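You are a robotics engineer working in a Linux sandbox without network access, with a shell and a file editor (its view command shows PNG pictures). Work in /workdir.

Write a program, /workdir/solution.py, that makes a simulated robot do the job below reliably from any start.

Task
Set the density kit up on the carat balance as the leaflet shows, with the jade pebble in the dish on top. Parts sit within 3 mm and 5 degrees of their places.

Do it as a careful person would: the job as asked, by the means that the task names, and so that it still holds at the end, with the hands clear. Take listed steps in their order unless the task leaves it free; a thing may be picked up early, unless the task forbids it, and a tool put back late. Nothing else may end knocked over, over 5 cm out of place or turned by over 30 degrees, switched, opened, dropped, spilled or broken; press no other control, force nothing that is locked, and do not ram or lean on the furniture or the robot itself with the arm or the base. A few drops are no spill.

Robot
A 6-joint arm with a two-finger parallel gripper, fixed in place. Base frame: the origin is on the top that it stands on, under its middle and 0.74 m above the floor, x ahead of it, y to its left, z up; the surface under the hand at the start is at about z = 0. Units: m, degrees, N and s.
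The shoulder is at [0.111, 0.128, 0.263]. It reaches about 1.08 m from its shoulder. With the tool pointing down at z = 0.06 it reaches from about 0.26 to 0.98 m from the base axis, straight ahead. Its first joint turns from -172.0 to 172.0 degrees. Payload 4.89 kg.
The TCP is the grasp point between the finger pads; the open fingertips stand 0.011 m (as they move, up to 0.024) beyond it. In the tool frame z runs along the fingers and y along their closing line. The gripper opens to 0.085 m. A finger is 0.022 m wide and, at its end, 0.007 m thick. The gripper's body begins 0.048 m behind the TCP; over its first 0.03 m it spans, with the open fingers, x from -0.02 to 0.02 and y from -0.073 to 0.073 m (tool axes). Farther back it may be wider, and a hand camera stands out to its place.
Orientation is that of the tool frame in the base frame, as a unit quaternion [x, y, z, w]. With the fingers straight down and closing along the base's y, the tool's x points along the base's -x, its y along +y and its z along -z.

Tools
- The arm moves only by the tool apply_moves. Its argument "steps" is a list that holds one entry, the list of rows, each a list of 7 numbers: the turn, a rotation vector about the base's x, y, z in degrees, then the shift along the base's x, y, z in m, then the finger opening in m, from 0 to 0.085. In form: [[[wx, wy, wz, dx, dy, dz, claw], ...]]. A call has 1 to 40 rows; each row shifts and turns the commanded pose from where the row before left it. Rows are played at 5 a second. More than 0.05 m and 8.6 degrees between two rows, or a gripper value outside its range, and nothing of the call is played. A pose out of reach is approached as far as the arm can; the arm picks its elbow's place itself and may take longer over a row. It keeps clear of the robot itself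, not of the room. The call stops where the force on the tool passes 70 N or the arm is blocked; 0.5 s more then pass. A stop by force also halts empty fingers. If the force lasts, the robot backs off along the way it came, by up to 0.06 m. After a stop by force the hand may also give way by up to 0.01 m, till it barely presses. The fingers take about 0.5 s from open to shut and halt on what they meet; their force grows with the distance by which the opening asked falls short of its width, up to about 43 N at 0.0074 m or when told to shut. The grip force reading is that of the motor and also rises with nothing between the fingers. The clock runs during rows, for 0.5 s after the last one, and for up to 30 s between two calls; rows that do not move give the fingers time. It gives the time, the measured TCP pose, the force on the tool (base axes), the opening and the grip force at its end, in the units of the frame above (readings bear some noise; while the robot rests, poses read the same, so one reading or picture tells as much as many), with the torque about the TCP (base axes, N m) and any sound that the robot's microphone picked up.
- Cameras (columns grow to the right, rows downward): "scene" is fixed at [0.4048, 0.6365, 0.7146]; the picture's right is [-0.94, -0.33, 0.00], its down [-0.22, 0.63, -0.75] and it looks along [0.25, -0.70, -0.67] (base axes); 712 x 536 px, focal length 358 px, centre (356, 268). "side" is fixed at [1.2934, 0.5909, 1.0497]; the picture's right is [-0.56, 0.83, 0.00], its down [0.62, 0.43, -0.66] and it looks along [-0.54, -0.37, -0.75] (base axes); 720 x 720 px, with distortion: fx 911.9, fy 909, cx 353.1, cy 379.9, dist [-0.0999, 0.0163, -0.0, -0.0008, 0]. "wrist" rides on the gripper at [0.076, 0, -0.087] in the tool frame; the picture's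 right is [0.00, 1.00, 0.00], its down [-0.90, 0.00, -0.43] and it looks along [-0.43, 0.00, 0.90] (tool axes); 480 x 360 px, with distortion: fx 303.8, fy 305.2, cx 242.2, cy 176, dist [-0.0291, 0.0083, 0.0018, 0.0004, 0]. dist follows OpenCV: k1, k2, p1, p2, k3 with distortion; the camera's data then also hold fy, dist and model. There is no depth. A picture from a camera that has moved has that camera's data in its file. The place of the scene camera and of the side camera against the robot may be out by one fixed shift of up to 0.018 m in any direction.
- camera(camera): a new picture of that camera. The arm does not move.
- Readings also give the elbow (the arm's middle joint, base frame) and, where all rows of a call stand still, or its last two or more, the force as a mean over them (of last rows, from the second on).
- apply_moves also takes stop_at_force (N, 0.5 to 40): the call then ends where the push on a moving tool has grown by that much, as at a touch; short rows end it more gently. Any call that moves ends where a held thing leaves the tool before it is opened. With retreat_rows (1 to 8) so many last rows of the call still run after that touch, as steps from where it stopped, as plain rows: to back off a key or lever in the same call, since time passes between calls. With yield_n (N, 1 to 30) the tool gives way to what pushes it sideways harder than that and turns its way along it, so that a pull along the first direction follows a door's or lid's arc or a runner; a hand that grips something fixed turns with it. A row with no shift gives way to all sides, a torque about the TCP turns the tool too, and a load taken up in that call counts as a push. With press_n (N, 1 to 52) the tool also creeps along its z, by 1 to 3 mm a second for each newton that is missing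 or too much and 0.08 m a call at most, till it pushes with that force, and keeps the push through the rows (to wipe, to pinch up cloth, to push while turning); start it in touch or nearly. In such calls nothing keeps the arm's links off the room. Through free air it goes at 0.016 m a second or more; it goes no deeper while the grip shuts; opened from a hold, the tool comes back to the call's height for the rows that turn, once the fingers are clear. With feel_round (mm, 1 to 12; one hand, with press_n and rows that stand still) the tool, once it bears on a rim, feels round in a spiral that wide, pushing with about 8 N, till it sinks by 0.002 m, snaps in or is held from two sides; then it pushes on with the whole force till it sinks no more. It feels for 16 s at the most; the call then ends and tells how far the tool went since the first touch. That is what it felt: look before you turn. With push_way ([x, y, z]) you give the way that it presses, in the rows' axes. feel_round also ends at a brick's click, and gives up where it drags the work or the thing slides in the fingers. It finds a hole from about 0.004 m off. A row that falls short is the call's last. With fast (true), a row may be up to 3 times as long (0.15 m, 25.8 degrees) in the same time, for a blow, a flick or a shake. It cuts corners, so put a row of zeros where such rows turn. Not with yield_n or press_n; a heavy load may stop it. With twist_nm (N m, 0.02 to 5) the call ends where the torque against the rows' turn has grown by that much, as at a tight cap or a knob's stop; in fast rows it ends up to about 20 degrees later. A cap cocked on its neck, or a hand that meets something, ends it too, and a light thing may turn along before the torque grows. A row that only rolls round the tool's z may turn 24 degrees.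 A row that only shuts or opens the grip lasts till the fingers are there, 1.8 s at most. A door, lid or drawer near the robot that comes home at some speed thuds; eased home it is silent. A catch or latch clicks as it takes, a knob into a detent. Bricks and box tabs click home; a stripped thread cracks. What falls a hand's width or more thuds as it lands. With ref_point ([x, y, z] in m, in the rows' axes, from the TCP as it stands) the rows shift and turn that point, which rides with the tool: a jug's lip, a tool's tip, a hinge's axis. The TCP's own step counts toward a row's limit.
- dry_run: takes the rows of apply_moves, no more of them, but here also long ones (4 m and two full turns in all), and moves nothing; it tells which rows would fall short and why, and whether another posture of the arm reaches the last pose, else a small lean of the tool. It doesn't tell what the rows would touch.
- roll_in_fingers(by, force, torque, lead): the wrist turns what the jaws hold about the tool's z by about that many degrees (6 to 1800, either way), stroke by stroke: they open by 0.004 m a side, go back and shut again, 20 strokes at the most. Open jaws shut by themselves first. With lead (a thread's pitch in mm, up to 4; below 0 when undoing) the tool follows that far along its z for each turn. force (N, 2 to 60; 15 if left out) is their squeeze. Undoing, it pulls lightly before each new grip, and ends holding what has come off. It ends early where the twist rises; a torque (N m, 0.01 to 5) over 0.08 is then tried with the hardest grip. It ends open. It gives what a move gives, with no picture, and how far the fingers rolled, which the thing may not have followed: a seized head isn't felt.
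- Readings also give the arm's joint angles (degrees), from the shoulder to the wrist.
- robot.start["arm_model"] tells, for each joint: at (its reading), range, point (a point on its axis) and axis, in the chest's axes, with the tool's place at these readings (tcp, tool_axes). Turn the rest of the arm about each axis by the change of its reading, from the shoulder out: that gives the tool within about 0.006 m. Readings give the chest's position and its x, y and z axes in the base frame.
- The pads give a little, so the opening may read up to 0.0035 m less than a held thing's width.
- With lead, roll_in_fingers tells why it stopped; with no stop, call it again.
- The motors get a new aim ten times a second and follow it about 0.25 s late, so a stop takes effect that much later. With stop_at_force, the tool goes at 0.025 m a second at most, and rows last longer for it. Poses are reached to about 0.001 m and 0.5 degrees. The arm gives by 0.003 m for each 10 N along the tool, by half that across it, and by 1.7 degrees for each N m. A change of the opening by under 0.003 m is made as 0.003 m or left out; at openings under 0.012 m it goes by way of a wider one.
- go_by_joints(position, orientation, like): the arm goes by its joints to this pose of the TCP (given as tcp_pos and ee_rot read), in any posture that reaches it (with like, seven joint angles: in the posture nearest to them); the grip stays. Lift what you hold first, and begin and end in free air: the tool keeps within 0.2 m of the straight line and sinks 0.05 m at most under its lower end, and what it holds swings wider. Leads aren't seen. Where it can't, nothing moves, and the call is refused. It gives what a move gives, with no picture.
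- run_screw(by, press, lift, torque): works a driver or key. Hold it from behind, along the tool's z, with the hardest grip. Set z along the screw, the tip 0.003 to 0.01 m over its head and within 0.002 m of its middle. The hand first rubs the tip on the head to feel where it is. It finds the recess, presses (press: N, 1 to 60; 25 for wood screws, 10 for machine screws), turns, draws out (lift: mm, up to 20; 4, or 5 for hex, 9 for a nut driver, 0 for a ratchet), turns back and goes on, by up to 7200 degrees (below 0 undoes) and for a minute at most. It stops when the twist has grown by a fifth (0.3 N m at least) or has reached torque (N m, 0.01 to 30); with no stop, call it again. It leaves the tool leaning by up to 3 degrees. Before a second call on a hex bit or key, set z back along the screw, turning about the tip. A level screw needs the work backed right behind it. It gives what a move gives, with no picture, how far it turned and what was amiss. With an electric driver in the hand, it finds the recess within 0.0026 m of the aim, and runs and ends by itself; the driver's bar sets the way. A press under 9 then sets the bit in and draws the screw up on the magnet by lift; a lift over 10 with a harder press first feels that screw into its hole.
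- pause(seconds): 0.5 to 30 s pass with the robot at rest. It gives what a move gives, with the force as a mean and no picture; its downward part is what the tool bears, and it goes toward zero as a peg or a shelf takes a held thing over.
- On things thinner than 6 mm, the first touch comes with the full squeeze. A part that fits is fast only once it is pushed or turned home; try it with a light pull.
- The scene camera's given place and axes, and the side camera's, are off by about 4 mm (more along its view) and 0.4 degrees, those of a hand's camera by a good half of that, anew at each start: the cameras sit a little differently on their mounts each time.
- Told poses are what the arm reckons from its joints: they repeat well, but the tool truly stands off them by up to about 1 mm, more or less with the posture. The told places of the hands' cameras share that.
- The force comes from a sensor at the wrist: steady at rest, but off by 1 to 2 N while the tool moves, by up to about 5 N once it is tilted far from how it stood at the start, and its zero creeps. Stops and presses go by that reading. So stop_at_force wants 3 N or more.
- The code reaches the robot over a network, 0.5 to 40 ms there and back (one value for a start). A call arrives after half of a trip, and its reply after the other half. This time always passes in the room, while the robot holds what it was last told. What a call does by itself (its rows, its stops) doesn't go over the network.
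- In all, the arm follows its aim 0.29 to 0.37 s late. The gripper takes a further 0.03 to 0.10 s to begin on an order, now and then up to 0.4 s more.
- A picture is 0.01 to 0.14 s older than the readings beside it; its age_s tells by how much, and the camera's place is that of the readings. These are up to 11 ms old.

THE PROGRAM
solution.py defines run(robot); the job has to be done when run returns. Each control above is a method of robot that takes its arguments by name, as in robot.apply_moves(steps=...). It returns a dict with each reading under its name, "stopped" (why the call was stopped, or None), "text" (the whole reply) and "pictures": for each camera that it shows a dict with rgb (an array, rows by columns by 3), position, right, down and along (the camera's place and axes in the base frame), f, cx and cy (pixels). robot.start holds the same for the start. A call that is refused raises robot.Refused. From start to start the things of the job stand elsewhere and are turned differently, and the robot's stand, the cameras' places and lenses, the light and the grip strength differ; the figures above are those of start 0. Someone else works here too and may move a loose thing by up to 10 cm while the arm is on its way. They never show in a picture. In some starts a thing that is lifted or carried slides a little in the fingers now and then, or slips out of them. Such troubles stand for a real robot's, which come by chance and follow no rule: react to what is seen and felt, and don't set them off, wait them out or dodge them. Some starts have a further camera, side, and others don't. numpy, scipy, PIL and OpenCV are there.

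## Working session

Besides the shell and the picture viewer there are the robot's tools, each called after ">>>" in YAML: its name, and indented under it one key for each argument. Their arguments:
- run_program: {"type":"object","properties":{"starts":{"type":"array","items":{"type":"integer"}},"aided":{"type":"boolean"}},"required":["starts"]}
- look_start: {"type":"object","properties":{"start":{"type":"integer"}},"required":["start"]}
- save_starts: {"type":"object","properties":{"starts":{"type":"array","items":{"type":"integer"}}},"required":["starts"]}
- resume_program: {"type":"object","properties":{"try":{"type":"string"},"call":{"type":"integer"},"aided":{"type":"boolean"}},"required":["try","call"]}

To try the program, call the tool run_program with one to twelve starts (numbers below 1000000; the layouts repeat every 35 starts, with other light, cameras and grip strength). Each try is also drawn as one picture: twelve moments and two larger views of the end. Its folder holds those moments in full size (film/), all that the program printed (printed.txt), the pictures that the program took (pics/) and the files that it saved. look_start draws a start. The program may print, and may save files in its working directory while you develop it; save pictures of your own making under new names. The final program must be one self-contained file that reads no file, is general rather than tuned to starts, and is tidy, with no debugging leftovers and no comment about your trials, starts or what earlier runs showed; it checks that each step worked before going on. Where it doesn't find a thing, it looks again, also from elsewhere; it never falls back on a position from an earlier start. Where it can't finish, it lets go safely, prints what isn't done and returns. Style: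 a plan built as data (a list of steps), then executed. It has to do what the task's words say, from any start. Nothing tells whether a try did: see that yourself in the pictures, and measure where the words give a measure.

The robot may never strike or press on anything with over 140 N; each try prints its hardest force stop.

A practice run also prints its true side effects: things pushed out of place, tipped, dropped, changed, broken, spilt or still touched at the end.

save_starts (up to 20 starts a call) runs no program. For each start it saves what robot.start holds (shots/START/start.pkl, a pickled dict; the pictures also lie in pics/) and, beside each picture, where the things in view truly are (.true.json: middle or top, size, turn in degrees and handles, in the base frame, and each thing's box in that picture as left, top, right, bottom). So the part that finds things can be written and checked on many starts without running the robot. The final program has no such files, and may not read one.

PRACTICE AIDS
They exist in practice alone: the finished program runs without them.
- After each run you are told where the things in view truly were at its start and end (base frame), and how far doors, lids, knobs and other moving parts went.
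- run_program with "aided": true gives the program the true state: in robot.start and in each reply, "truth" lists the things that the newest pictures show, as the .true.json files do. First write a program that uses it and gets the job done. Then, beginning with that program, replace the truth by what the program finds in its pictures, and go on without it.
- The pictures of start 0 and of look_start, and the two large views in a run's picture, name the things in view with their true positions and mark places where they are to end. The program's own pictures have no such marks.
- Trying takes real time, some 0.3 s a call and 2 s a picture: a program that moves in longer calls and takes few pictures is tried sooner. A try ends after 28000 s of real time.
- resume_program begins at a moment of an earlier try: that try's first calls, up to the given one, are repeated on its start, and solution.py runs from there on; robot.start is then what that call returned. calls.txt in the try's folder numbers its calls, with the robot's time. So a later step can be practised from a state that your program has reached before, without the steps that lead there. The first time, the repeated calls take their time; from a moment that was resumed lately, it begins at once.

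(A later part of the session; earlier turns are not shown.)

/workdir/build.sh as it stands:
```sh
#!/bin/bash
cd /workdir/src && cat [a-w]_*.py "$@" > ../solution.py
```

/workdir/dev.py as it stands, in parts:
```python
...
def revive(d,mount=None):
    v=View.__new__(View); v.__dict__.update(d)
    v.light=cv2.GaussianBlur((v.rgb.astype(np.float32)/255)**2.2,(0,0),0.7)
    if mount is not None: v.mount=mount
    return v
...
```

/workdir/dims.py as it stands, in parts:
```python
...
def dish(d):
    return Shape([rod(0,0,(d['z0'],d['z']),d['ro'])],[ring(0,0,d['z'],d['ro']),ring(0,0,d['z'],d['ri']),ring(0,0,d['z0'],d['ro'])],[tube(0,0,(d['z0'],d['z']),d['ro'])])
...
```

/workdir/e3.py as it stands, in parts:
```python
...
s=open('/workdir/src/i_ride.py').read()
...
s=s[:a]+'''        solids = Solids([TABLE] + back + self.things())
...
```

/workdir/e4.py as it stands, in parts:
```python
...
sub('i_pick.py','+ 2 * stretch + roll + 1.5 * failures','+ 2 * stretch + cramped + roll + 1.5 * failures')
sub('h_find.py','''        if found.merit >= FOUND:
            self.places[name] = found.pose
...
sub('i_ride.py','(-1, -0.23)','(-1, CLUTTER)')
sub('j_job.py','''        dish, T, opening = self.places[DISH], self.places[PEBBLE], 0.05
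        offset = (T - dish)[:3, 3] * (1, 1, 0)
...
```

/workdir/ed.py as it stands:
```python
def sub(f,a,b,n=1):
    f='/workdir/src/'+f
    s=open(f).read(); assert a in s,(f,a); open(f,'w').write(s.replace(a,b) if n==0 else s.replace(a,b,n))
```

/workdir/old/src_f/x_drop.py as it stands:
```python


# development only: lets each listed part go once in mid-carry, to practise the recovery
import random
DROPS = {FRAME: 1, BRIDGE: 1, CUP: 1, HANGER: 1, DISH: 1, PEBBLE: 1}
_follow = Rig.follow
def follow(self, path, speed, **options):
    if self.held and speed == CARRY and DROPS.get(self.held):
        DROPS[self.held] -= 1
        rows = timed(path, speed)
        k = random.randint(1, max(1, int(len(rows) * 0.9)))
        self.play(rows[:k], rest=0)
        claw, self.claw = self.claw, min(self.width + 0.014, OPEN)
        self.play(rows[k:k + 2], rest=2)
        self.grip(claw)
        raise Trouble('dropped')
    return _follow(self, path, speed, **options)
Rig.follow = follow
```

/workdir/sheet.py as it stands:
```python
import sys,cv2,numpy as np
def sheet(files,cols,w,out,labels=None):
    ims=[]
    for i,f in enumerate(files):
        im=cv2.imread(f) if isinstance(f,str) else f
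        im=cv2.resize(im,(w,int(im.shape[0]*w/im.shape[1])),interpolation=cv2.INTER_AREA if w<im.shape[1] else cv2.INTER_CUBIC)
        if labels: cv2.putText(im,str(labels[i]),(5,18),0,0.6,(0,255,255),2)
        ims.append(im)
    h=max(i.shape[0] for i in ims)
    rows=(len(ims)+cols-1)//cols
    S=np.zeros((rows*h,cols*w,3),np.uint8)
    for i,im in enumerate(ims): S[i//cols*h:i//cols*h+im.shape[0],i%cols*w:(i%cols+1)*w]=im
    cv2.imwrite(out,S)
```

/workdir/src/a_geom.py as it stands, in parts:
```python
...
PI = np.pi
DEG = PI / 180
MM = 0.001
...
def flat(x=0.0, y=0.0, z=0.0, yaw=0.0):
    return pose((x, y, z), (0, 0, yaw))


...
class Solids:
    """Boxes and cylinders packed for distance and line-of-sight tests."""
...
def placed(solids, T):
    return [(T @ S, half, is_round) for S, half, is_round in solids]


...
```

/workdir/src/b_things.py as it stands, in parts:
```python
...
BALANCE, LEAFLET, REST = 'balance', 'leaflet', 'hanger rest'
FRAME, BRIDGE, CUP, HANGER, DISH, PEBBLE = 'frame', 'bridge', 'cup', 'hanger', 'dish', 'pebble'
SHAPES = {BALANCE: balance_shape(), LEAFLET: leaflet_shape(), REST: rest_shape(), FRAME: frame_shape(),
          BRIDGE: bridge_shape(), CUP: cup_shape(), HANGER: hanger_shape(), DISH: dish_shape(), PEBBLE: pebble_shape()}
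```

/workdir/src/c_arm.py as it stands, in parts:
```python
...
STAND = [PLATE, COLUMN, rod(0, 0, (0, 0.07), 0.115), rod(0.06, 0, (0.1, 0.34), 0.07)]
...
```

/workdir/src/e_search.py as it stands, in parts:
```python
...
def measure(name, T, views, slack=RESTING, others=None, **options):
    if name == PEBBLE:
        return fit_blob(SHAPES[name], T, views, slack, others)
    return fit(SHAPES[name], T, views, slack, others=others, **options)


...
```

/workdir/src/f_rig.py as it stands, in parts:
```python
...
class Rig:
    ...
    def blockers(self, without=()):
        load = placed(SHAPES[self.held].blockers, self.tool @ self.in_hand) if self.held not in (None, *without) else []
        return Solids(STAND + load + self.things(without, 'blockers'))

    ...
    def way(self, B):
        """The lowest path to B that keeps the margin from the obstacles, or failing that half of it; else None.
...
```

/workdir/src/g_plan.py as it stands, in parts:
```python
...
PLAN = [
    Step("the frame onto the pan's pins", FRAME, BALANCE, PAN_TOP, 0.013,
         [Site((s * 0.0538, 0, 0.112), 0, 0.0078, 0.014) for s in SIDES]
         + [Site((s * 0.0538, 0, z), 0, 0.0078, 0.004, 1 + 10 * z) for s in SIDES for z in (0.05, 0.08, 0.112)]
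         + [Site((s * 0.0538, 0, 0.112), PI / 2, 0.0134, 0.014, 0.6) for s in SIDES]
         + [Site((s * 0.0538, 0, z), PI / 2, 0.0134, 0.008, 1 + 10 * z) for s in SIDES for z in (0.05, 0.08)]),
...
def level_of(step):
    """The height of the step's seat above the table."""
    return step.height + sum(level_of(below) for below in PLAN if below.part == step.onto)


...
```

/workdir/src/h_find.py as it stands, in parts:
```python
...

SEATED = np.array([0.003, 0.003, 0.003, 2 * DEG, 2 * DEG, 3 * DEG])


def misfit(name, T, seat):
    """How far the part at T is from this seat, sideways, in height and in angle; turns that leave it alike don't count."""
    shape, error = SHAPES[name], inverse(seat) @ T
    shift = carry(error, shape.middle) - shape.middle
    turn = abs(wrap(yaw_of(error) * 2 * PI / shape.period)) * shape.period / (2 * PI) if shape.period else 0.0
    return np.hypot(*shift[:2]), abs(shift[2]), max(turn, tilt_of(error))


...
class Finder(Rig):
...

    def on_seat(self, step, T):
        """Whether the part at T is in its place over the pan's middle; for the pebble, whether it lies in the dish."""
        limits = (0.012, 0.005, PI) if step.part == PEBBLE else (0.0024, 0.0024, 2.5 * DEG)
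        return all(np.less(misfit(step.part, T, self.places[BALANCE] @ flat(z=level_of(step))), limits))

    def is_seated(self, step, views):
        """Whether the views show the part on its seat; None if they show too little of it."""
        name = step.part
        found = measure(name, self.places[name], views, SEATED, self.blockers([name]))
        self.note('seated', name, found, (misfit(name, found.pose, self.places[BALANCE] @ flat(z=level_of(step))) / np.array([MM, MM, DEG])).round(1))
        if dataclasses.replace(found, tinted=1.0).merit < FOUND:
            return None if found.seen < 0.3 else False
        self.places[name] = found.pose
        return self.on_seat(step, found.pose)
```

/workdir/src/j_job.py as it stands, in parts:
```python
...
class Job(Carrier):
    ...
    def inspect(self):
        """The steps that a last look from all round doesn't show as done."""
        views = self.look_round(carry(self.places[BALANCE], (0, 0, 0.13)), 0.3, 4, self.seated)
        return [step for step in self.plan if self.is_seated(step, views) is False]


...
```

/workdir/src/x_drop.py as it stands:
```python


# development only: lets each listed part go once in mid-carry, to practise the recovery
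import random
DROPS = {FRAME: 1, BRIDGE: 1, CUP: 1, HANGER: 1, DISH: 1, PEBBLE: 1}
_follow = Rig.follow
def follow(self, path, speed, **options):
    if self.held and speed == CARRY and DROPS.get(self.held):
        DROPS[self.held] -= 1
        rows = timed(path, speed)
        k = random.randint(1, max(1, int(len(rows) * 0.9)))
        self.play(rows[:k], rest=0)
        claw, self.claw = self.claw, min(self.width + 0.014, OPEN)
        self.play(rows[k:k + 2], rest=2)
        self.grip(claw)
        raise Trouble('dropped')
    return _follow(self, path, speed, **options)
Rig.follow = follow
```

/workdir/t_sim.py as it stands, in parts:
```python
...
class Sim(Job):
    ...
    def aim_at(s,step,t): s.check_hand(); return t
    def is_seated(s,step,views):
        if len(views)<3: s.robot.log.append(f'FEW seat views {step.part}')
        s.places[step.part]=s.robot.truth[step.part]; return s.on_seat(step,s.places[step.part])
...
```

```bash
cd /workdir && cat > t_seat4.py <<'E'
from dev import *
from multiprocessing import Pool
def one(f):
    d=pickle.load(open(f,'rb')); V=[]; out=[]
    for e in d['log']:
        if e[0]=='view': V.append(e)
        elif ' seated ' in e[1] and len(V)>=3 and (n:=e[1].split()[2]) in V[-1][3] and n!=PEBBLE and V[-1][3][n][2,3]>.05:
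            vs=[revive(x[1],x[2]) for x in V[-3:]]; P=V[-1][3]; B=P[BALANCE]
            oth=Solids(STAND+[x for m,T in P.items() if m!=n for x in placed(SHAPES[m].blockers,T)])
            T=P[n]; I=B@flat(z=level_of([s for s in PLAN if s.part==n][0])); r=[]
            S2=np.array([.003,.003,.003,6*DEG,6*DEG,3*DEG])
            for x in (measure(n,T,vs,SEATED,oth), measure(n,T,vs,S2,oth,reaches=(10,6,4,3,3,2,2,1.5,1.5))):
                m=misfit(n,x.pose,I); r+=[m[0]/MM,m[1]/MM,m[2]/DEG,x.support]
            out.append((n,r,f[5:-8]))
    return out
if __name__=='__main__':
    fs=[f for f in sorted(glob.glob('runs/0[23]*/log.pkl')) if f[5:8]>='021']
    with Pool(2) as P: R=sum(P.map(one,fs),[])
    for k in (FRAME,BRIDGE,CUP,HANGER,DISH):
        a=np.array([r for p,r,n in R if p==k and '031_start211' not in n]); print(k,len(a),np.median(a,0).round(2),a.max(0).round(2))
    for p,r,n in R:
        if max(r[4:7])>2: print(p,np.round(r,2),n)
E
OMP_NUM_THREADS=1 python t_seat4.py
```

```text
frame 126 [0.47 0.4  0.23 0.76 0.47 0.42 0.23 0.76] [1.01 1.43 0.98 0.85 1.01 2.05 0.9  0.84]
bridge 123 [0.5  0.41 0.83 0.66 0.54 0.43 0.92 0.66] [1.31 2.51 2.5  0.75 1.26 2.81 5.71 0.75]
cup 105 [0.63 0.58 0.34 0.71 0.62 0.58 0.37 0.71] [1.56 2.25 2.02 0.81 2.16 1.63 2.02 0.81]
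hanger 111 [0.64 0.39 0.27 0.78 0.63 0.4  0.27 0.78] [1.33 1.42 0.94 0.83 1.32 1.42 0.95 0.83]
dish 99 [0.75 0.23 0.53 0.81 0.76 0.23 0.59 0.8 ] [1.54 1.01 1.17 0.89 1.54 1.01 1.28 0.89]
cup [0.49 0.44 2.02 0.75 0.53 0.23 2.02 0.75] 021_start46
bridge [0.39 0.11 0.7  0.6  0.43 0.76 3.68 0.59] 027_start18
bridge [0.99 2.17 0.39 0.57 1.   2.18 0.42 0.57] 027_start4
frame [0.1  1.37 0.98 0.72 0.2  2.05 0.9  0.72] 027_start8
bridge [0.63 0.97 1.37 0.68 0.67 0.99 2.03 0.67] 028_start33
bridge [0.63 1.69 1.17 0.54 0.62 2.22 2.06 0.55] 028_start9
bridge [0.72 2.02 2.2  0.66 0.63 2.55 3.07 0.66] 030_start22
bridge [1.31 1.83 1.13 0.61 1.26 2.22 1.57 0.61] 030_start26
bridge [1.13 2.55 3.67 0.63 1.09 2.64 5.5  0.66] 031_start211
cup [4.69 2.71 4.8  0.73 4.71 2.71 4.77 0.73] 031_start211
bridge [1.07 2.89 5.06 0.68 1.06 2.89 5.15 0.68] 031_start211
cup [4.04 2.26 4.45 0.72 3.57 1.77 5.33 0.7 ] 031_start211
bridge [0.99 2.51 1.37 0.64 0.96 2.81 1.69 0.64] 031_start215
bridge [1.14 2.51 2.5  0.58 1.15 2.72 5.71 0.63] 032_start211
cup [0.94 0.97 0.77 0.7  2.16 0.78 1.76 0.68] 032_start211
```

```bash
cd /workdir && python - <<'E'
from ed import sub
sub('h_find.py','''SEATED = np.array([0.003, 0.003, 0.003, 2 * DEG, 2 * DEG, 3 * DEG])
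''','''SEATED = np.array([0.003, 0.003, 0.003, 6 * DEG, 6 * DEG, 3 * DEG])
ASKED, AIMED, IN_DISH = (0.003, 0.003, 5 * DEG), (0.0024, 0.0024, 2.5 * DEG), (0.012, 0.005, PI)
''')
sub('h_find.py','''    def on_seat(self, step, T):
        """Whether the part at T is in its place over the pan's middle; for the pebble, whether it lies in the dish."""
        limits = (0.012, 0.005, PI) if step.part == PEBBLE else (0.0024, 0.0024, 2.5 * DEG)
        return all(np.less(misfit(step.part, T, self.places[BALANCE] @ flat(z=level_of(step))), limits))

    def is_seated(self, step, views):''','''    def on_seat(self, step, T, limits=AIMED):
        """Whether the part at T is in its place over the pan's middle; for the pebble, whether it lies in the dish."""
        errors = misfit(step.part, T, self.places[BALANCE] @ flat(z=level_of(step)))
        return all(np.less(errors, IN_DISH if step.part == PEBBLE else limits))

    def is_seated(self, step, views, limits=AIMED):''')
sub('h_find.py',"views, SEATED, self.blockers([name]))","views, SEATED, self.blockers([name]), reaches=(10, 6, 4, 3, 3, 2, 2, 1.5, 1.5))")
sub('h_find.py',"return self.on_seat(step, found.pose)","return self.on_seat(step, found.pose, limits)")
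sub('j_job.py',"self.is_seated(step, views) is False]","self.is_seated(step, views, ASKED) is False]")
E
sed -i 's/def is_seated(s,step,views):/def is_seated(s,step,views,l=0):/' t_sim.py; cat t_room.py; cat t_r2.py | head -40
```

```text
from t_sim import *
def world(k,i):
    r=Robot(k,0,0); r.pending=None; r.doing=''; j=r.job=Sim(r); j.places=dict(r.truth); j.bench=j.places[BALANCE]; j.room.append(box(span(2),(-1,-.41),(0,2),j.bench))
    for st in PLAN[:i]: j.places[st.part]=j.places[st.onto]@flat(z=st.height); j.seated.append(st.part)
    return j
def case(seed):
    rng=np.random.default_rng(seed); k=rng.integers(35); i=[0,1,2,2,3,4,4,5,5][seed%9]; j=world(k,i); n=PLAN[i].part; sh=SHAPES[n]
    S=Solids(j.things([n])+[(PLATE[0],PLATE[1]+.1*UP,False)])
    while True:
        li=rng.integers(len(sh.lies)); T=j.bench@flat(rng.uniform(-.2,.2),rng.uniform(-.19,.22),0,rng.uniform(0,7))@sh.lies[li]
        g=S.gaps(moved_balls(sh.balls,T)[None])[0]
        if 0<g<.03: break
    j.places[n]=T; return j,PLAN[i],T,g,k
def test(seed):
    j,st,T,g,k=case(seed); t=time.time(); m=j.next_move(st,T)
    return seed,k,st.part,round(tilt_of(T)/DEG),carry(inverse(j.bench)@T,SHAPES[st.part].middle)[:2].round(2),round(g*1000),m is not None and m.cost<DEAD_END,round(time.time()-t)
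if __name__=='__main__':
    with Pool(2) as P: R=P.map(test,range(int(sys.argv[1])),1)
    C=collections.defaultdict(list)
    for r in R: C[r[2],r[3]].append(r[6])
    print({k:f'{sum(v)}/{len(v)}' for k,v in sorted(C.items())})
    print(*[f'{r[:6]} {r[7]}s' .replace('np.int64','').replace('array','') for r in R if not r[6]],sep='\n')
from t_room import *
for seed in map(int,sys.argv[1:]):
    j,st,T,g,k=case(seed); n=st.part; G=grips_for(st,T); S=Solids(j.solids([n])); C=collections.Counter(); best=[]
    for gr in G:
        tool=T@gr.pose; way,rise=way_in(n,T,tool)[::-2],UP*j.rise(n,T)
        A=way; B=line(tool,shifted(tool,rise),.015); Cc=line(way[-1],shifted(backed(tool),.5*rise),.015)
        gs=[j.arm.clearance(x,gr.hand,S).min() for x in (A,B,Cc)]
        lean=round(np.arccos(-tool[2,2])/DEG); C[lean]+=1
        best.append((round(min(gs)*1000),[round(x*1000) for x in gs],lean,gr.opening,j.room_cost(n,T,gr,S)))
    print(seed,k,n,dict(C),sorted(best,reverse=True)[:3], 'max way-in gap',sorted(best,key=lambda b:-b[1][0])[:2])
```

```bash
cd /workdir && ./build.sh x_debug.py
```

```text
(no output)
```

>>> run_program:
  starts: [222,223,224,225,226,227,228,229,230,231,232,233]

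```text
start 222: the program ran to its end; ended at 671 s after 371 calls; force stops 0; side effects: none; picture: runs/033_start222/film.png
truly, at the start (base frame, m): weighing frame middle [0.731, -0.031, 0.072], turned -159.0 degrees; beaker bridge middle [0.762, 0.095, 0.018], turned 157.0 degrees; density cup middle [0.885, 0.146, 0.035], turned -91.0 degrees; basket hanger middle [0.261, 0.113, 0.053], turned -104.0 degrees; weighing dish middle [0.539, 0.202, 0.011], turned 95.0 degrees; jade pebble middle [0.203, 0.145, 0.008], turned -116.0 degrees; carat balance middle [0.55, 0.017, 0.04], turned 180.0 degrees; hanger rest middle [0.337, 0.071, 0.056], turned -147.0 degrees; leaflet middle [0.672, -0.28, 0.133], turned -174.0 degrees
truly, at the end (base frame, m): weighing frame middle [0.55, -0.015, 0.138], turned -180.0 degrees; beaker bridge middle [0.551, -0.015, 0.08], turned 180.0 degrees; density cup middle [0.551, -0.015, 0.128], turned -104.0 degrees; basket hanger middle [0.55, -0.016, 0.162], turned -180.0 degrees; weighing dish middle [0.55, -0.015, 0.218], turned 63.0 degrees; jade pebble middle [0.549, -0.015, 0.228], turned -154.0 degrees; carat balance middle [0.55, 0.018, 0.04], turned 180.0 degrees; hanger rest middle [0.337, 0.071, 0.056], turned -147.0 degrees; leaflet middle [0.672, -0.28, 0.133], turned -174.0 degrees
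The density kit is set up, with the pebble in the dish.

start 223: the program ran to its end; ended at 724 s after 409 calls; force stops 0; side effects: none; picture: runs/033_start223/film.png
truly, at the start (base frame, m): weighing frame middle [0.825, -0.062, 0.072], turned 167.0 degrees; beaker bridge middle [0.778, 0.023, 0.018], turned 108.0 degrees; density cup middle [0.932, 0.117, 0.035], turned 163.0 degrees; basket hanger middle [0.223, -0.183, 0.012], turned -101.0 degrees; weighing dish middle [0.416, 0.107, 0.011], turned 109.0 degrees; jade pebble middle [0.392, -0.027, 0.008], turned -140.0 degrees; hanger rest middle [0.386, -0.217, 0.056], turned 172.0 degrees; carat balance middle [0.6, -0.033, 0.04], turned 180.0 degrees; leaflet middle [0.686, -0.364, 0.133], turned -175.0 degrees
truly, at the end (base frame, m): weighing frame middle [0.599, -0.065, 0.138], turned -180.0 degrees; beaker bridge middle [0.6, -0.065, 0.08], turned 0.0 degrees; density cup middle [0.6, -0.064, 0.128], turned 138.0 degrees; basket hanger middle [0.6, -0.065, 0.162], turned 0.0 degrees; weighing dish middle [0.6, -0.066, 0.218], turned 95.0 degrees; jade pebble middle [0.598, -0.067, 0.228], turned -68.0 degrees; carat balance middle [0.6, -0.033, 0.04], turned 180.0 degrees; leaflet middle [0.686, -0.364, 0.133], turned -175.0 degrees; hanger rest middle [0.386, -0.217, 0.056], turned 172.0 degrees
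[52|146] event hanger at [ 0. 18. 62.] w0.006 o0.032 lean 30 cost 2.4 regrasp 94
[61|179] event hanger at [ 0. 17. 76.] w0.006 o0.032 lean 45 cost 4.2 regrasp 0
The density kit is set up, with the pebble in the dish.

start 224: the program ran to its end; ended at 779 s after 429 calls; force stops 0; side effects: none; picture: runs/033_start224/film.png
truly, at the start (base frame, m): weighing frame middle [0.785, -0.053, 0.072], turned 148.0 degrees; beaker bridge middle [0.722, 0.063, 0.018], turned 7.0 degrees; density cup middle [0.94, 0.184, 0.035], turned -172.0 degrees; basket hanger middle [0.325, -0.108, 0.012], turned -178.0 degrees; weighing dish middle [0.389, 0.195, 0.011], turned 12.0 degrees; jade pebble middle [0.281, 0.16, 0.008], turned -168.0 degrees
truly, at the end (base frame, m): weighing frame middle [0.55, -0.015, 0.138], turned -180.0 degrees; beaker bridge middle [0.55, -0.015, 0.08], turned 0.0 degrees; density cup middle [0.55, -0.015, 0.128], turned 178.0 degrees; basket hanger middle [0.55, -0.015, 0.162], turned -180.0 degrees; weighing dish middle [0.55, -0.015, 0.218], turned -15.0 degrees; jade pebble middle [0.549, -0.013, 0.228], turned 164.0 degrees; carat balance middle [0.55, 0.017, 0.04], turned 180.0 degrees; hanger rest middle [0.293, 0.004, 0.056], turned -176.0 degrees; leaflet middle [0.661, -0.254, 0.133], turned -180.0 degrees
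the arm stopped on its way (stopped in row 7: the held thing left the tool; the commanded pose is now the measured one); trying again
[29|81] event bridge slipped [0.648 0.071 0.073]
[64|178] event hanger at [ 0. 17. 76.] w0.006 o0.032 lean 45 cost 4.2 regrasp 0
The density kit is set up, with the pebble in the dish.

start 225: the program ran to its end; ended at 640 s after 372 calls; force stops 0; side effects: none; picture: runs/033_start225/film.png
truly, at the start (base frame, m): weighing frame middle [0.325, -0.201, 0.072], turned -25.0 degrees; beaker bridge middle [0.285, -0.297, 0.018], turned 71.0 degrees; density cup middle [0.422, -0.154, 0.035], turned -125.0 degrees; basket hanger middle [0.671, -0.61, 0.053], turned -166.0 degrees; weighing dish middle [0.595, -0.542, 0.011], turned -149.0 degrees; jade pebble middle [0.654, -0.655, 0.008], turned -37.0 degrees; carat balance middle [0.483, -0.366, 0.04], turned -45.0 degrees; leaflet middle [0.736, -0.225, 0.133], turned -47.0 degrees
truly, at the end (base frame, m): weighing frame middle [0.506, -0.342, 0.138], turned -45.0 degrees; beaker bridge middle [0.505, -0.343, 0.08], turned 135.0 degrees; density cup middle [0.505, -0.344, 0.128], turned -138.0 degrees; basket hanger middle [0.505, -0.342, 0.162], turned 135.0 degrees; weighing dish middle [0.505, -0.342, 0.218], turned -147.0 degrees; jade pebble middle [0.505, -0.344, 0.228], turned -10.0 degrees; carat balance middle [0.483, -0.366, 0.04], turned -45.0 degrees; leaflet middle [0.736, -0.225, 0.133], turned -47.0 degrees; hanger rest middle [0.682, -0.477, 0.056], turned -45.0 degrees
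the bridge can't be seen in the same place any more; trying again
The density kit is set up, with the pebble in the dish.

start 226: the program ran to its end; ended at 537 s after 325 calls; force stops 0; side effects: none; picture: runs/033_start226/film.png
truly, at the start (base frame, m): weighing frame middle [0.604, -0.53, 0.072], turned 161.0 degrees; beaker bridge middle [0.665, -0.449, 0.018], turned -127.0 degrees; density cup middle [0.545, -0.614, 0.035], turned 129.0 degrees; basket hanger middle [0.31, -0.135, 0.053], turned 140.0 degrees; weighing dish middle [0.42, -0.176, 0.011], turned -49.0 degrees; jade pebble middle [0.384, -0.119, 0.008], turned 135.0 degrees; hanger rest middle [0.308, -0.23, 0.056], turned 135.0 degrees; carat balance middle [0.507, -0.341, 0.04], turned 135.0 degrees; leaflet middle [0.254, -0.527, 0.133], turned 139.0 degrees
truly, at the end (base frame, m): weighing frame middle [0.484, -0.363, 0.138], turned 135.0 degrees; beaker bridge middle [0.484, -0.364, 0.08], turned 135.0 degrees; density cup middle [0.485, -0.364, 0.128], turned 134.0 degrees; basket hanger middle [0.485, -0.363, 0.162], turned 135.0 degrees; weighing dish middle [0.485, -0.364, 0.218], turned -53.0 degrees; jade pebble middle [0.485, -0.363, 0.228], turned 117.0 degrees; carat balance middle [0.507, -0.341, 0.04], turned 135.0 degrees; leaflet middle [0.254, -0.527, 0.133], turned 139.0 degrees; hanger rest middle [0.308, -0.23, 0.056], turned 135.0 degrees
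The density kit is set up, with the pebble in the dish.

start 227: the program ran to its end; ended at 647 s after 369 calls; force stops 0; side effects: none; picture: runs/033_start227/film.png
truly, at the start (base frame, m): weighing frame middle [0.782, 0.13, 0.072], turned -163.0 degrees; beaker bridge middle [0.777, 0.245, 0.018], turned 156.0 degrees; density cup middle [0.938, 0.033, 0.035], turned -71.0 degrees; basket hanger middle [0.439, 0.057, 0.065], turned -86.0 degrees; weighing dish middle [0.552, 0.304, 0.011], turned 152.0 degrees; jade pebble middle [0.281, 0.238, 0.008], turned -118.0 degrees
truly, at the end (base frame, m): weighing frame middle [0.6, 0.085, 0.138], turned -180.0 degrees; beaker bridge middle [0.6, 0.085, 0.08], turned -180.0 degrees; density cup middle [0.599, 0.085, 0.128], turned -56.0 degrees; basket hanger middle [0.601, 0.085, 0.162], turned 0.0 degrees; weighing dish middle [0.601, 0.085, 0.218], turned 123.0 degrees; jade pebble middle [0.6, 0.085, 0.228], turned -137.0 degrees; carat balance middle [0.6, 0.118, 0.04], turned -180.0 degrees; hanger rest middle [0.375, 0.067, 0.056], turned -163.0 degrees
the bridge can't be seen in the same place any more; trying again
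The density kit is set up, with the pebble in the dish.

start 228: the program ran to its end; ended at 623 s after 362 calls; force stops 0; side effects: none; picture: runs/033_start228/film.png
truly, at the start (base frame, m): weighing frame middle [0.72, -0.001, 0.072], turned 169.0 degrees; beaker bridge middle [0.815, 0.239, 0.018], turned -148.0 degrees; density cup middle [0.792, 0.095, 0.035], turned 67.0 degrees; basket hanger middle [0.329, 0.268, 0.053], turned -4.0 degrees; weighing dish middle [0.704, 0.298, 0.011], turned -126.0 degrees; jade pebble middle [0.299, 0.256, 0.008], turned -142.0 degrees
truly, at the end (base frame, m): weighing frame middle [0.55, 0.085, 0.138], turned 180.0 degrees; beaker bridge middle [0.549, 0.085, 0.08], turned 180.0 degrees; density cup middle [0.55, 0.086, 0.128], turned 65.0 degrees; basket hanger middle [0.55, 0.085, 0.162], turned 0.0 degrees; weighing dish middle [0.55, 0.085, 0.218], turned -147.0 degrees; jade pebble middle [0.551, 0.086, 0.228], turned -157.0 degrees; carat balance middle [0.55, 0.118, 0.04], turned -180.0 degrees; leaflet middle [0.652, -0.185, 0.133], turned -169.0 degrees; hanger rest middle [0.33, 0.055, 0.056], turned 180.0 degrees
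[33|92] event bridge not in: 0.0004 0.0029 1.5
The density kit is set up, with the pebble in the dish.

start 229: the program ran to its end; ended at 780 s after 458 calls; force stops 0; side effects: none; picture: runs/033_start229/film.png
truly, at the start (base frame, m): weighing frame middle [0.722, -0.136, 0.072], turned -172.0 degrees; beaker bridge middle [0.717, 0.038, 0.018], turned -93.0 degrees; density cup middle [0.705, -0.052, 0.035], turned -78.0 degrees; basket hanger middle [0.453, 0.131, 0.053], turned 177.0 degrees; weighing dish middle [0.335, 0.08, 0.011], turned -173.0 degrees; jade pebble middle [0.181, 0.038, 0.008], turned 172.0 degrees; carat balance middle [0.5, -0.033, 0.04], turned 180.0 degrees; leaflet middle [0.633, -0.362, 0.133], turned -180.0 degrees
truly, at the end (base frame, m): weighing frame middle [0.5, -0.065, 0.138], turned 180.0 degrees; beaker bridge middle [0.5, -0.065, 0.08], turned -180.0 degrees; density cup middle [0.5, -0.064, 0.128], turned -83.0 degrees; basket hanger middle [0.5, -0.065, 0.162], turned 180.0 degrees; weighing dish middle [0.5, -0.065, 0.218], turned 176.0 degrees; jade pebble middle [0.5, -0.064, 0.228], turned 132.0 degrees; carat balance middle [0.5, -0.032, 0.04], turned -180.0 degrees; hanger rest middle [0.28, -0.095, 0.056], turned 180.0 degrees
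the arm stopped on its way (stopped in row 11: the held thing left the tool; the commanded pose is now the measured one); trying again
[65|189] event dish slipped [0.432 0.021 0.146]
[76|213] event dish at [  7. -12. -13.] w0.026 o0.052 lean 60 cost 6.3 regrasp 75
The density kit is set up, with the pebble in the dish.

start 230: the program ran to its end; ended at 672 s after 399 calls; force stops 0; side effects: none; picture: runs/033_start230/film.png
truly, at the start (base frame, m): weighing frame middle [0.633, -0.475, 0.072], turned 123.0 degrees; beaker bridge middle [0.767, -0.432, 0.018], turned 86.0 degrees; density cup middle [0.569, -0.588, 0.035], turned 178.0 degrees; basket hanger middle [0.416, -0.164, 0.053], turned 91.0 degrees; weighing dish middle [0.409, -0.005, 0.011], turned -52.0 degrees; jade pebble middle [0.365, -0.086, 0.008], turned 147.0 degrees; leaflet middle [0.309, -0.597, 0.133], turned 127.0 degrees; sample bag middle [-0.058, -0.277, 0.01], turned 129.0 degrees; hanger rest middle [0.31, -0.19, 0.056], turned 138.0 degrees; carat balance middle [0.507, -0.341, 0.04], turned 135.0 degrees
truly, at the end (base frame, m): weighing frame middle [0.485, -0.364, 0.138], turned 135.0 degrees; beaker bridge middle [0.485, -0.364, 0.08], turned 135.0 degrees; density cup middle [0.485, -0.364, 0.128], turned 178.0 degrees; basket hanger middle [0.485, -0.364, 0.162], turned 135.0 degrees; weighing dish middle [0.485, -0.364, 0.218], turned -85.0 degrees; jade pebble middle [0.486, -0.364, 0.228], turned 127.0 degrees; carat balance middle [0.507, -0.341, 0.04], turned 135.0 degrees; hanger rest middle [0.31, -0.19, 0.056], turned 138.0 degrees; leaflet middle [0.309, -0.597, 0.133], turned 127.0 degrees
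the arm stopped on its way (stopped in row 8: the held thing left the tool; the commanded pose is now the measured one); trying again
[53|153] event hanger slipped [ 0.46  -0.242  0.073]
The density kit is set up, with the pebble in the dish.

start 231: the program ran to its end; ended at 573 s after 328 calls; force stops 0; side effects: none; picture: runs/033_start231/film.png
truly, at the start (base frame, m): weighing frame middle [0.825, 0.032, 0.072], turned 157.0 degrees; beaker bridge middle [0.821, 0.141, 0.018], turned -43.0 degrees; density cup middle [0.908, -0.064, 0.035], turned -31.0 degrees; basket hanger middle [0.344, 0.169, 0.053], turned -111.0 degrees; weighing dish middle [0.314, -0.189, 0.011], turned -179.0 degrees; jade pebble middle [0.23, 0.121, 0.008], turned -137.0 degrees; carat balance middle [0.55, 0.017, 0.04], turned 180.0 degrees; hanger rest middle [0.33, -0.045, 0.056], turned 180.0 degrees
truly, at the end (base frame, m): weighing frame middle [0.55, -0.015, 0.138], turned -180.0 degrees; beaker bridge middle [0.55, -0.015, 0.08], turned 0.0 degrees; density cup middle [0.55, -0.015, 0.128], turned -36.0 degrees; basket hanger middle [0.55, -0.015, 0.162], turned -180.0 degrees; weighing dish middle [0.551, -0.015, 0.218], turned -137.0 degrees; jade pebble middle [0.549, -0.015, 0.228], turned -179.0 degrees; carat balance middle [0.55, 0.017, 0.04], turned 180.0 degrees; hanger rest middle [0.33, -0.045, 0.056], turned 180.0 degrees; leaflet middle [0.614, -0.277, 0.133], turned 171.0 degrees
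The density kit is set up, with the pebble in the dish.

start 232: the program ran to its end; ended at 570 s after 329 calls; force stops 0; side effects: none; picture: runs/033_start232/film.png
truly, at the start (base frame, m): weighing frame middle [0.745, -0.014, 0.072], turned -165.0 degrees; beaker bridge middle [0.699, 0.169, 0.018], turned 173.0 degrees; density cup middle [0.873, 0.045, 0.035], turned 67.0 degrees; basket hanger middle [0.312, 0.107, 0.053], turned 48.0 degrees; weighing dish middle [0.485, 0.245, 0.011], turned -152.0 degrees; jade pebble middle [0.223, 0.239, 0.008], turned -161.0 degrees; carat balance middle [0.5, 0.067, 0.04], turned 180.0 degrees; hanger rest middle [0.28, 0.005, 0.056], turned 180.0 degrees
truly, at the end (base frame, m): weighing frame middle [0.5, 0.035, 0.138], turned -180.0 degrees; beaker bridge middle [0.5, 0.035, 0.08], turned 180.0 degrees; density cup middle [0.5, 0.035, 0.128], turned 57.0 degrees; basket hanger middle [0.5, 0.035, 0.162], turned 0.0 degrees; weighing dish middle [0.5, 0.035, 0.218], turned 166.0 degrees; jade pebble middle [0.499, 0.035, 0.228], turned -179.0 degrees; carat balance middle [0.5, 0.067, 0.04], turned 180.0 degrees; hanger rest middle [0.28, 0.005, 0.056], turned 180.0 degrees; leaflet middle [0.503, -0.264, 0.133], turned -176.0 degrees
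The density kit is set up, with the pebble in the dish.

start 233: the program ran to its end; ended at 573 s after 331 calls; force stops 0; side effects: none; picture: runs/033_start233/film.png
truly, at the start (base frame, m): weighing frame middle [0.138, 0.354, 0.072], turned 119.0 degrees; beaker bridge middle [0.285, 0.388, 0.018], turned 6.0 degrees; density cup middle [0.338, 0.211, 0.035], turned -24.0 degrees; basket hanger middle [0.213, 0.775, 0.053], turned -78.0 degrees; weighing dish middle [0.234, 0.907, 0.011], turned -111.0 degrees; jade pebble middle [0.263, 0.818, 0.008], turned 92.0 degrees; carat balance middle [0.168, 0.55, 0.04], turned 90.0 degrees
truly, at the end (base frame, m): weighing frame middle [0.135, 0.55, 0.138], turned 90.0 degrees; beaker bridge middle [0.135, 0.55, 0.08], turned 91.0 degrees; density cup middle [0.136, 0.551, 0.128], turned 33.0 degrees; basket hanger middle [0.135, 0.551, 0.162], turned -90.0 degrees; weighing dish middle [0.135, 0.551, 0.218], turned -111.0 degrees; jade pebble middle [0.136, 0.552, 0.228], turned 146.0 degrees; carat balance middle [0.168, 0.55, 0.04], turned 90.0 degrees; leaflet middle [-0.115, 0.481, 0.133], turned 99.0 degrees; hanger rest middle [0.105, 0.77, 0.056], turned 90.0 degrees
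The density kit is set up, with the pebble in the dish.
```

```bash
cd /workdir && sed -i 's/Sim(r);/Sim(r,PLAN);/' t_room.py && OMP_NUM_THREADS=1 timeout 570 python t_room.py 135
```

```text
{('bridge', 0): '1/1', ('bridge', 90): '12/12', ('bridge', 180): '2/2', ('cup', 0): '14/14', ('cup', 89): '12/12', ('cup', 90): '3/4', ('dish', 0): '7/7', ('dish', 53): '12/15', ('dish', 180): '8/8', ('frame', 0): '5/5', ('frame', 90): '6/6', ('frame', 93): '4/4', ('hanger', 0): '9/9', ('hanger', 62): '5/5', ('hanger', 95): '1/1', ('pebble', 0): '23/30'}
(8, (25), 'pebble', 0, ([-0.05, -0.15]), 16) 33s
(15, (32), 'dish', 53, ([ 0.13, -0.05]), 13) 7s
(17, (25), 'pebble', 0, ([-0.11, -0.03]), 10) 35s
(39, (34), 'cup', 90, ([ 0.02, -0.13]), 3) 9s
(69, (1), 'dish', 53, ([0.13, 0.03]), 12) 6s
(88, (17), 'pebble', 0, ([-0.07, -0.11]), 6) 42s
(89, (30), 'pebble', 0, ([0.11, 0.11]), 4) 41s
(98, (11), 'pebble', 0, ([-0.19, -0.08]), 0) 39s
(115, (21), 'pebble', 0, ([-0.04, -0.1 ]), 2) 43s
(116, (8), 'pebble', 0, ([-0.07, -0.12]), 17) 19s
(123, (0), 'dish', 53, ([-0.18, -0.1 ]), 6) 7s
```

```bash
cd /workdir && ./build.sh x_debug.py x_drop.py && cat >> src/x_debug.py <<'E'
E
echo ok
```

```text
ok
```

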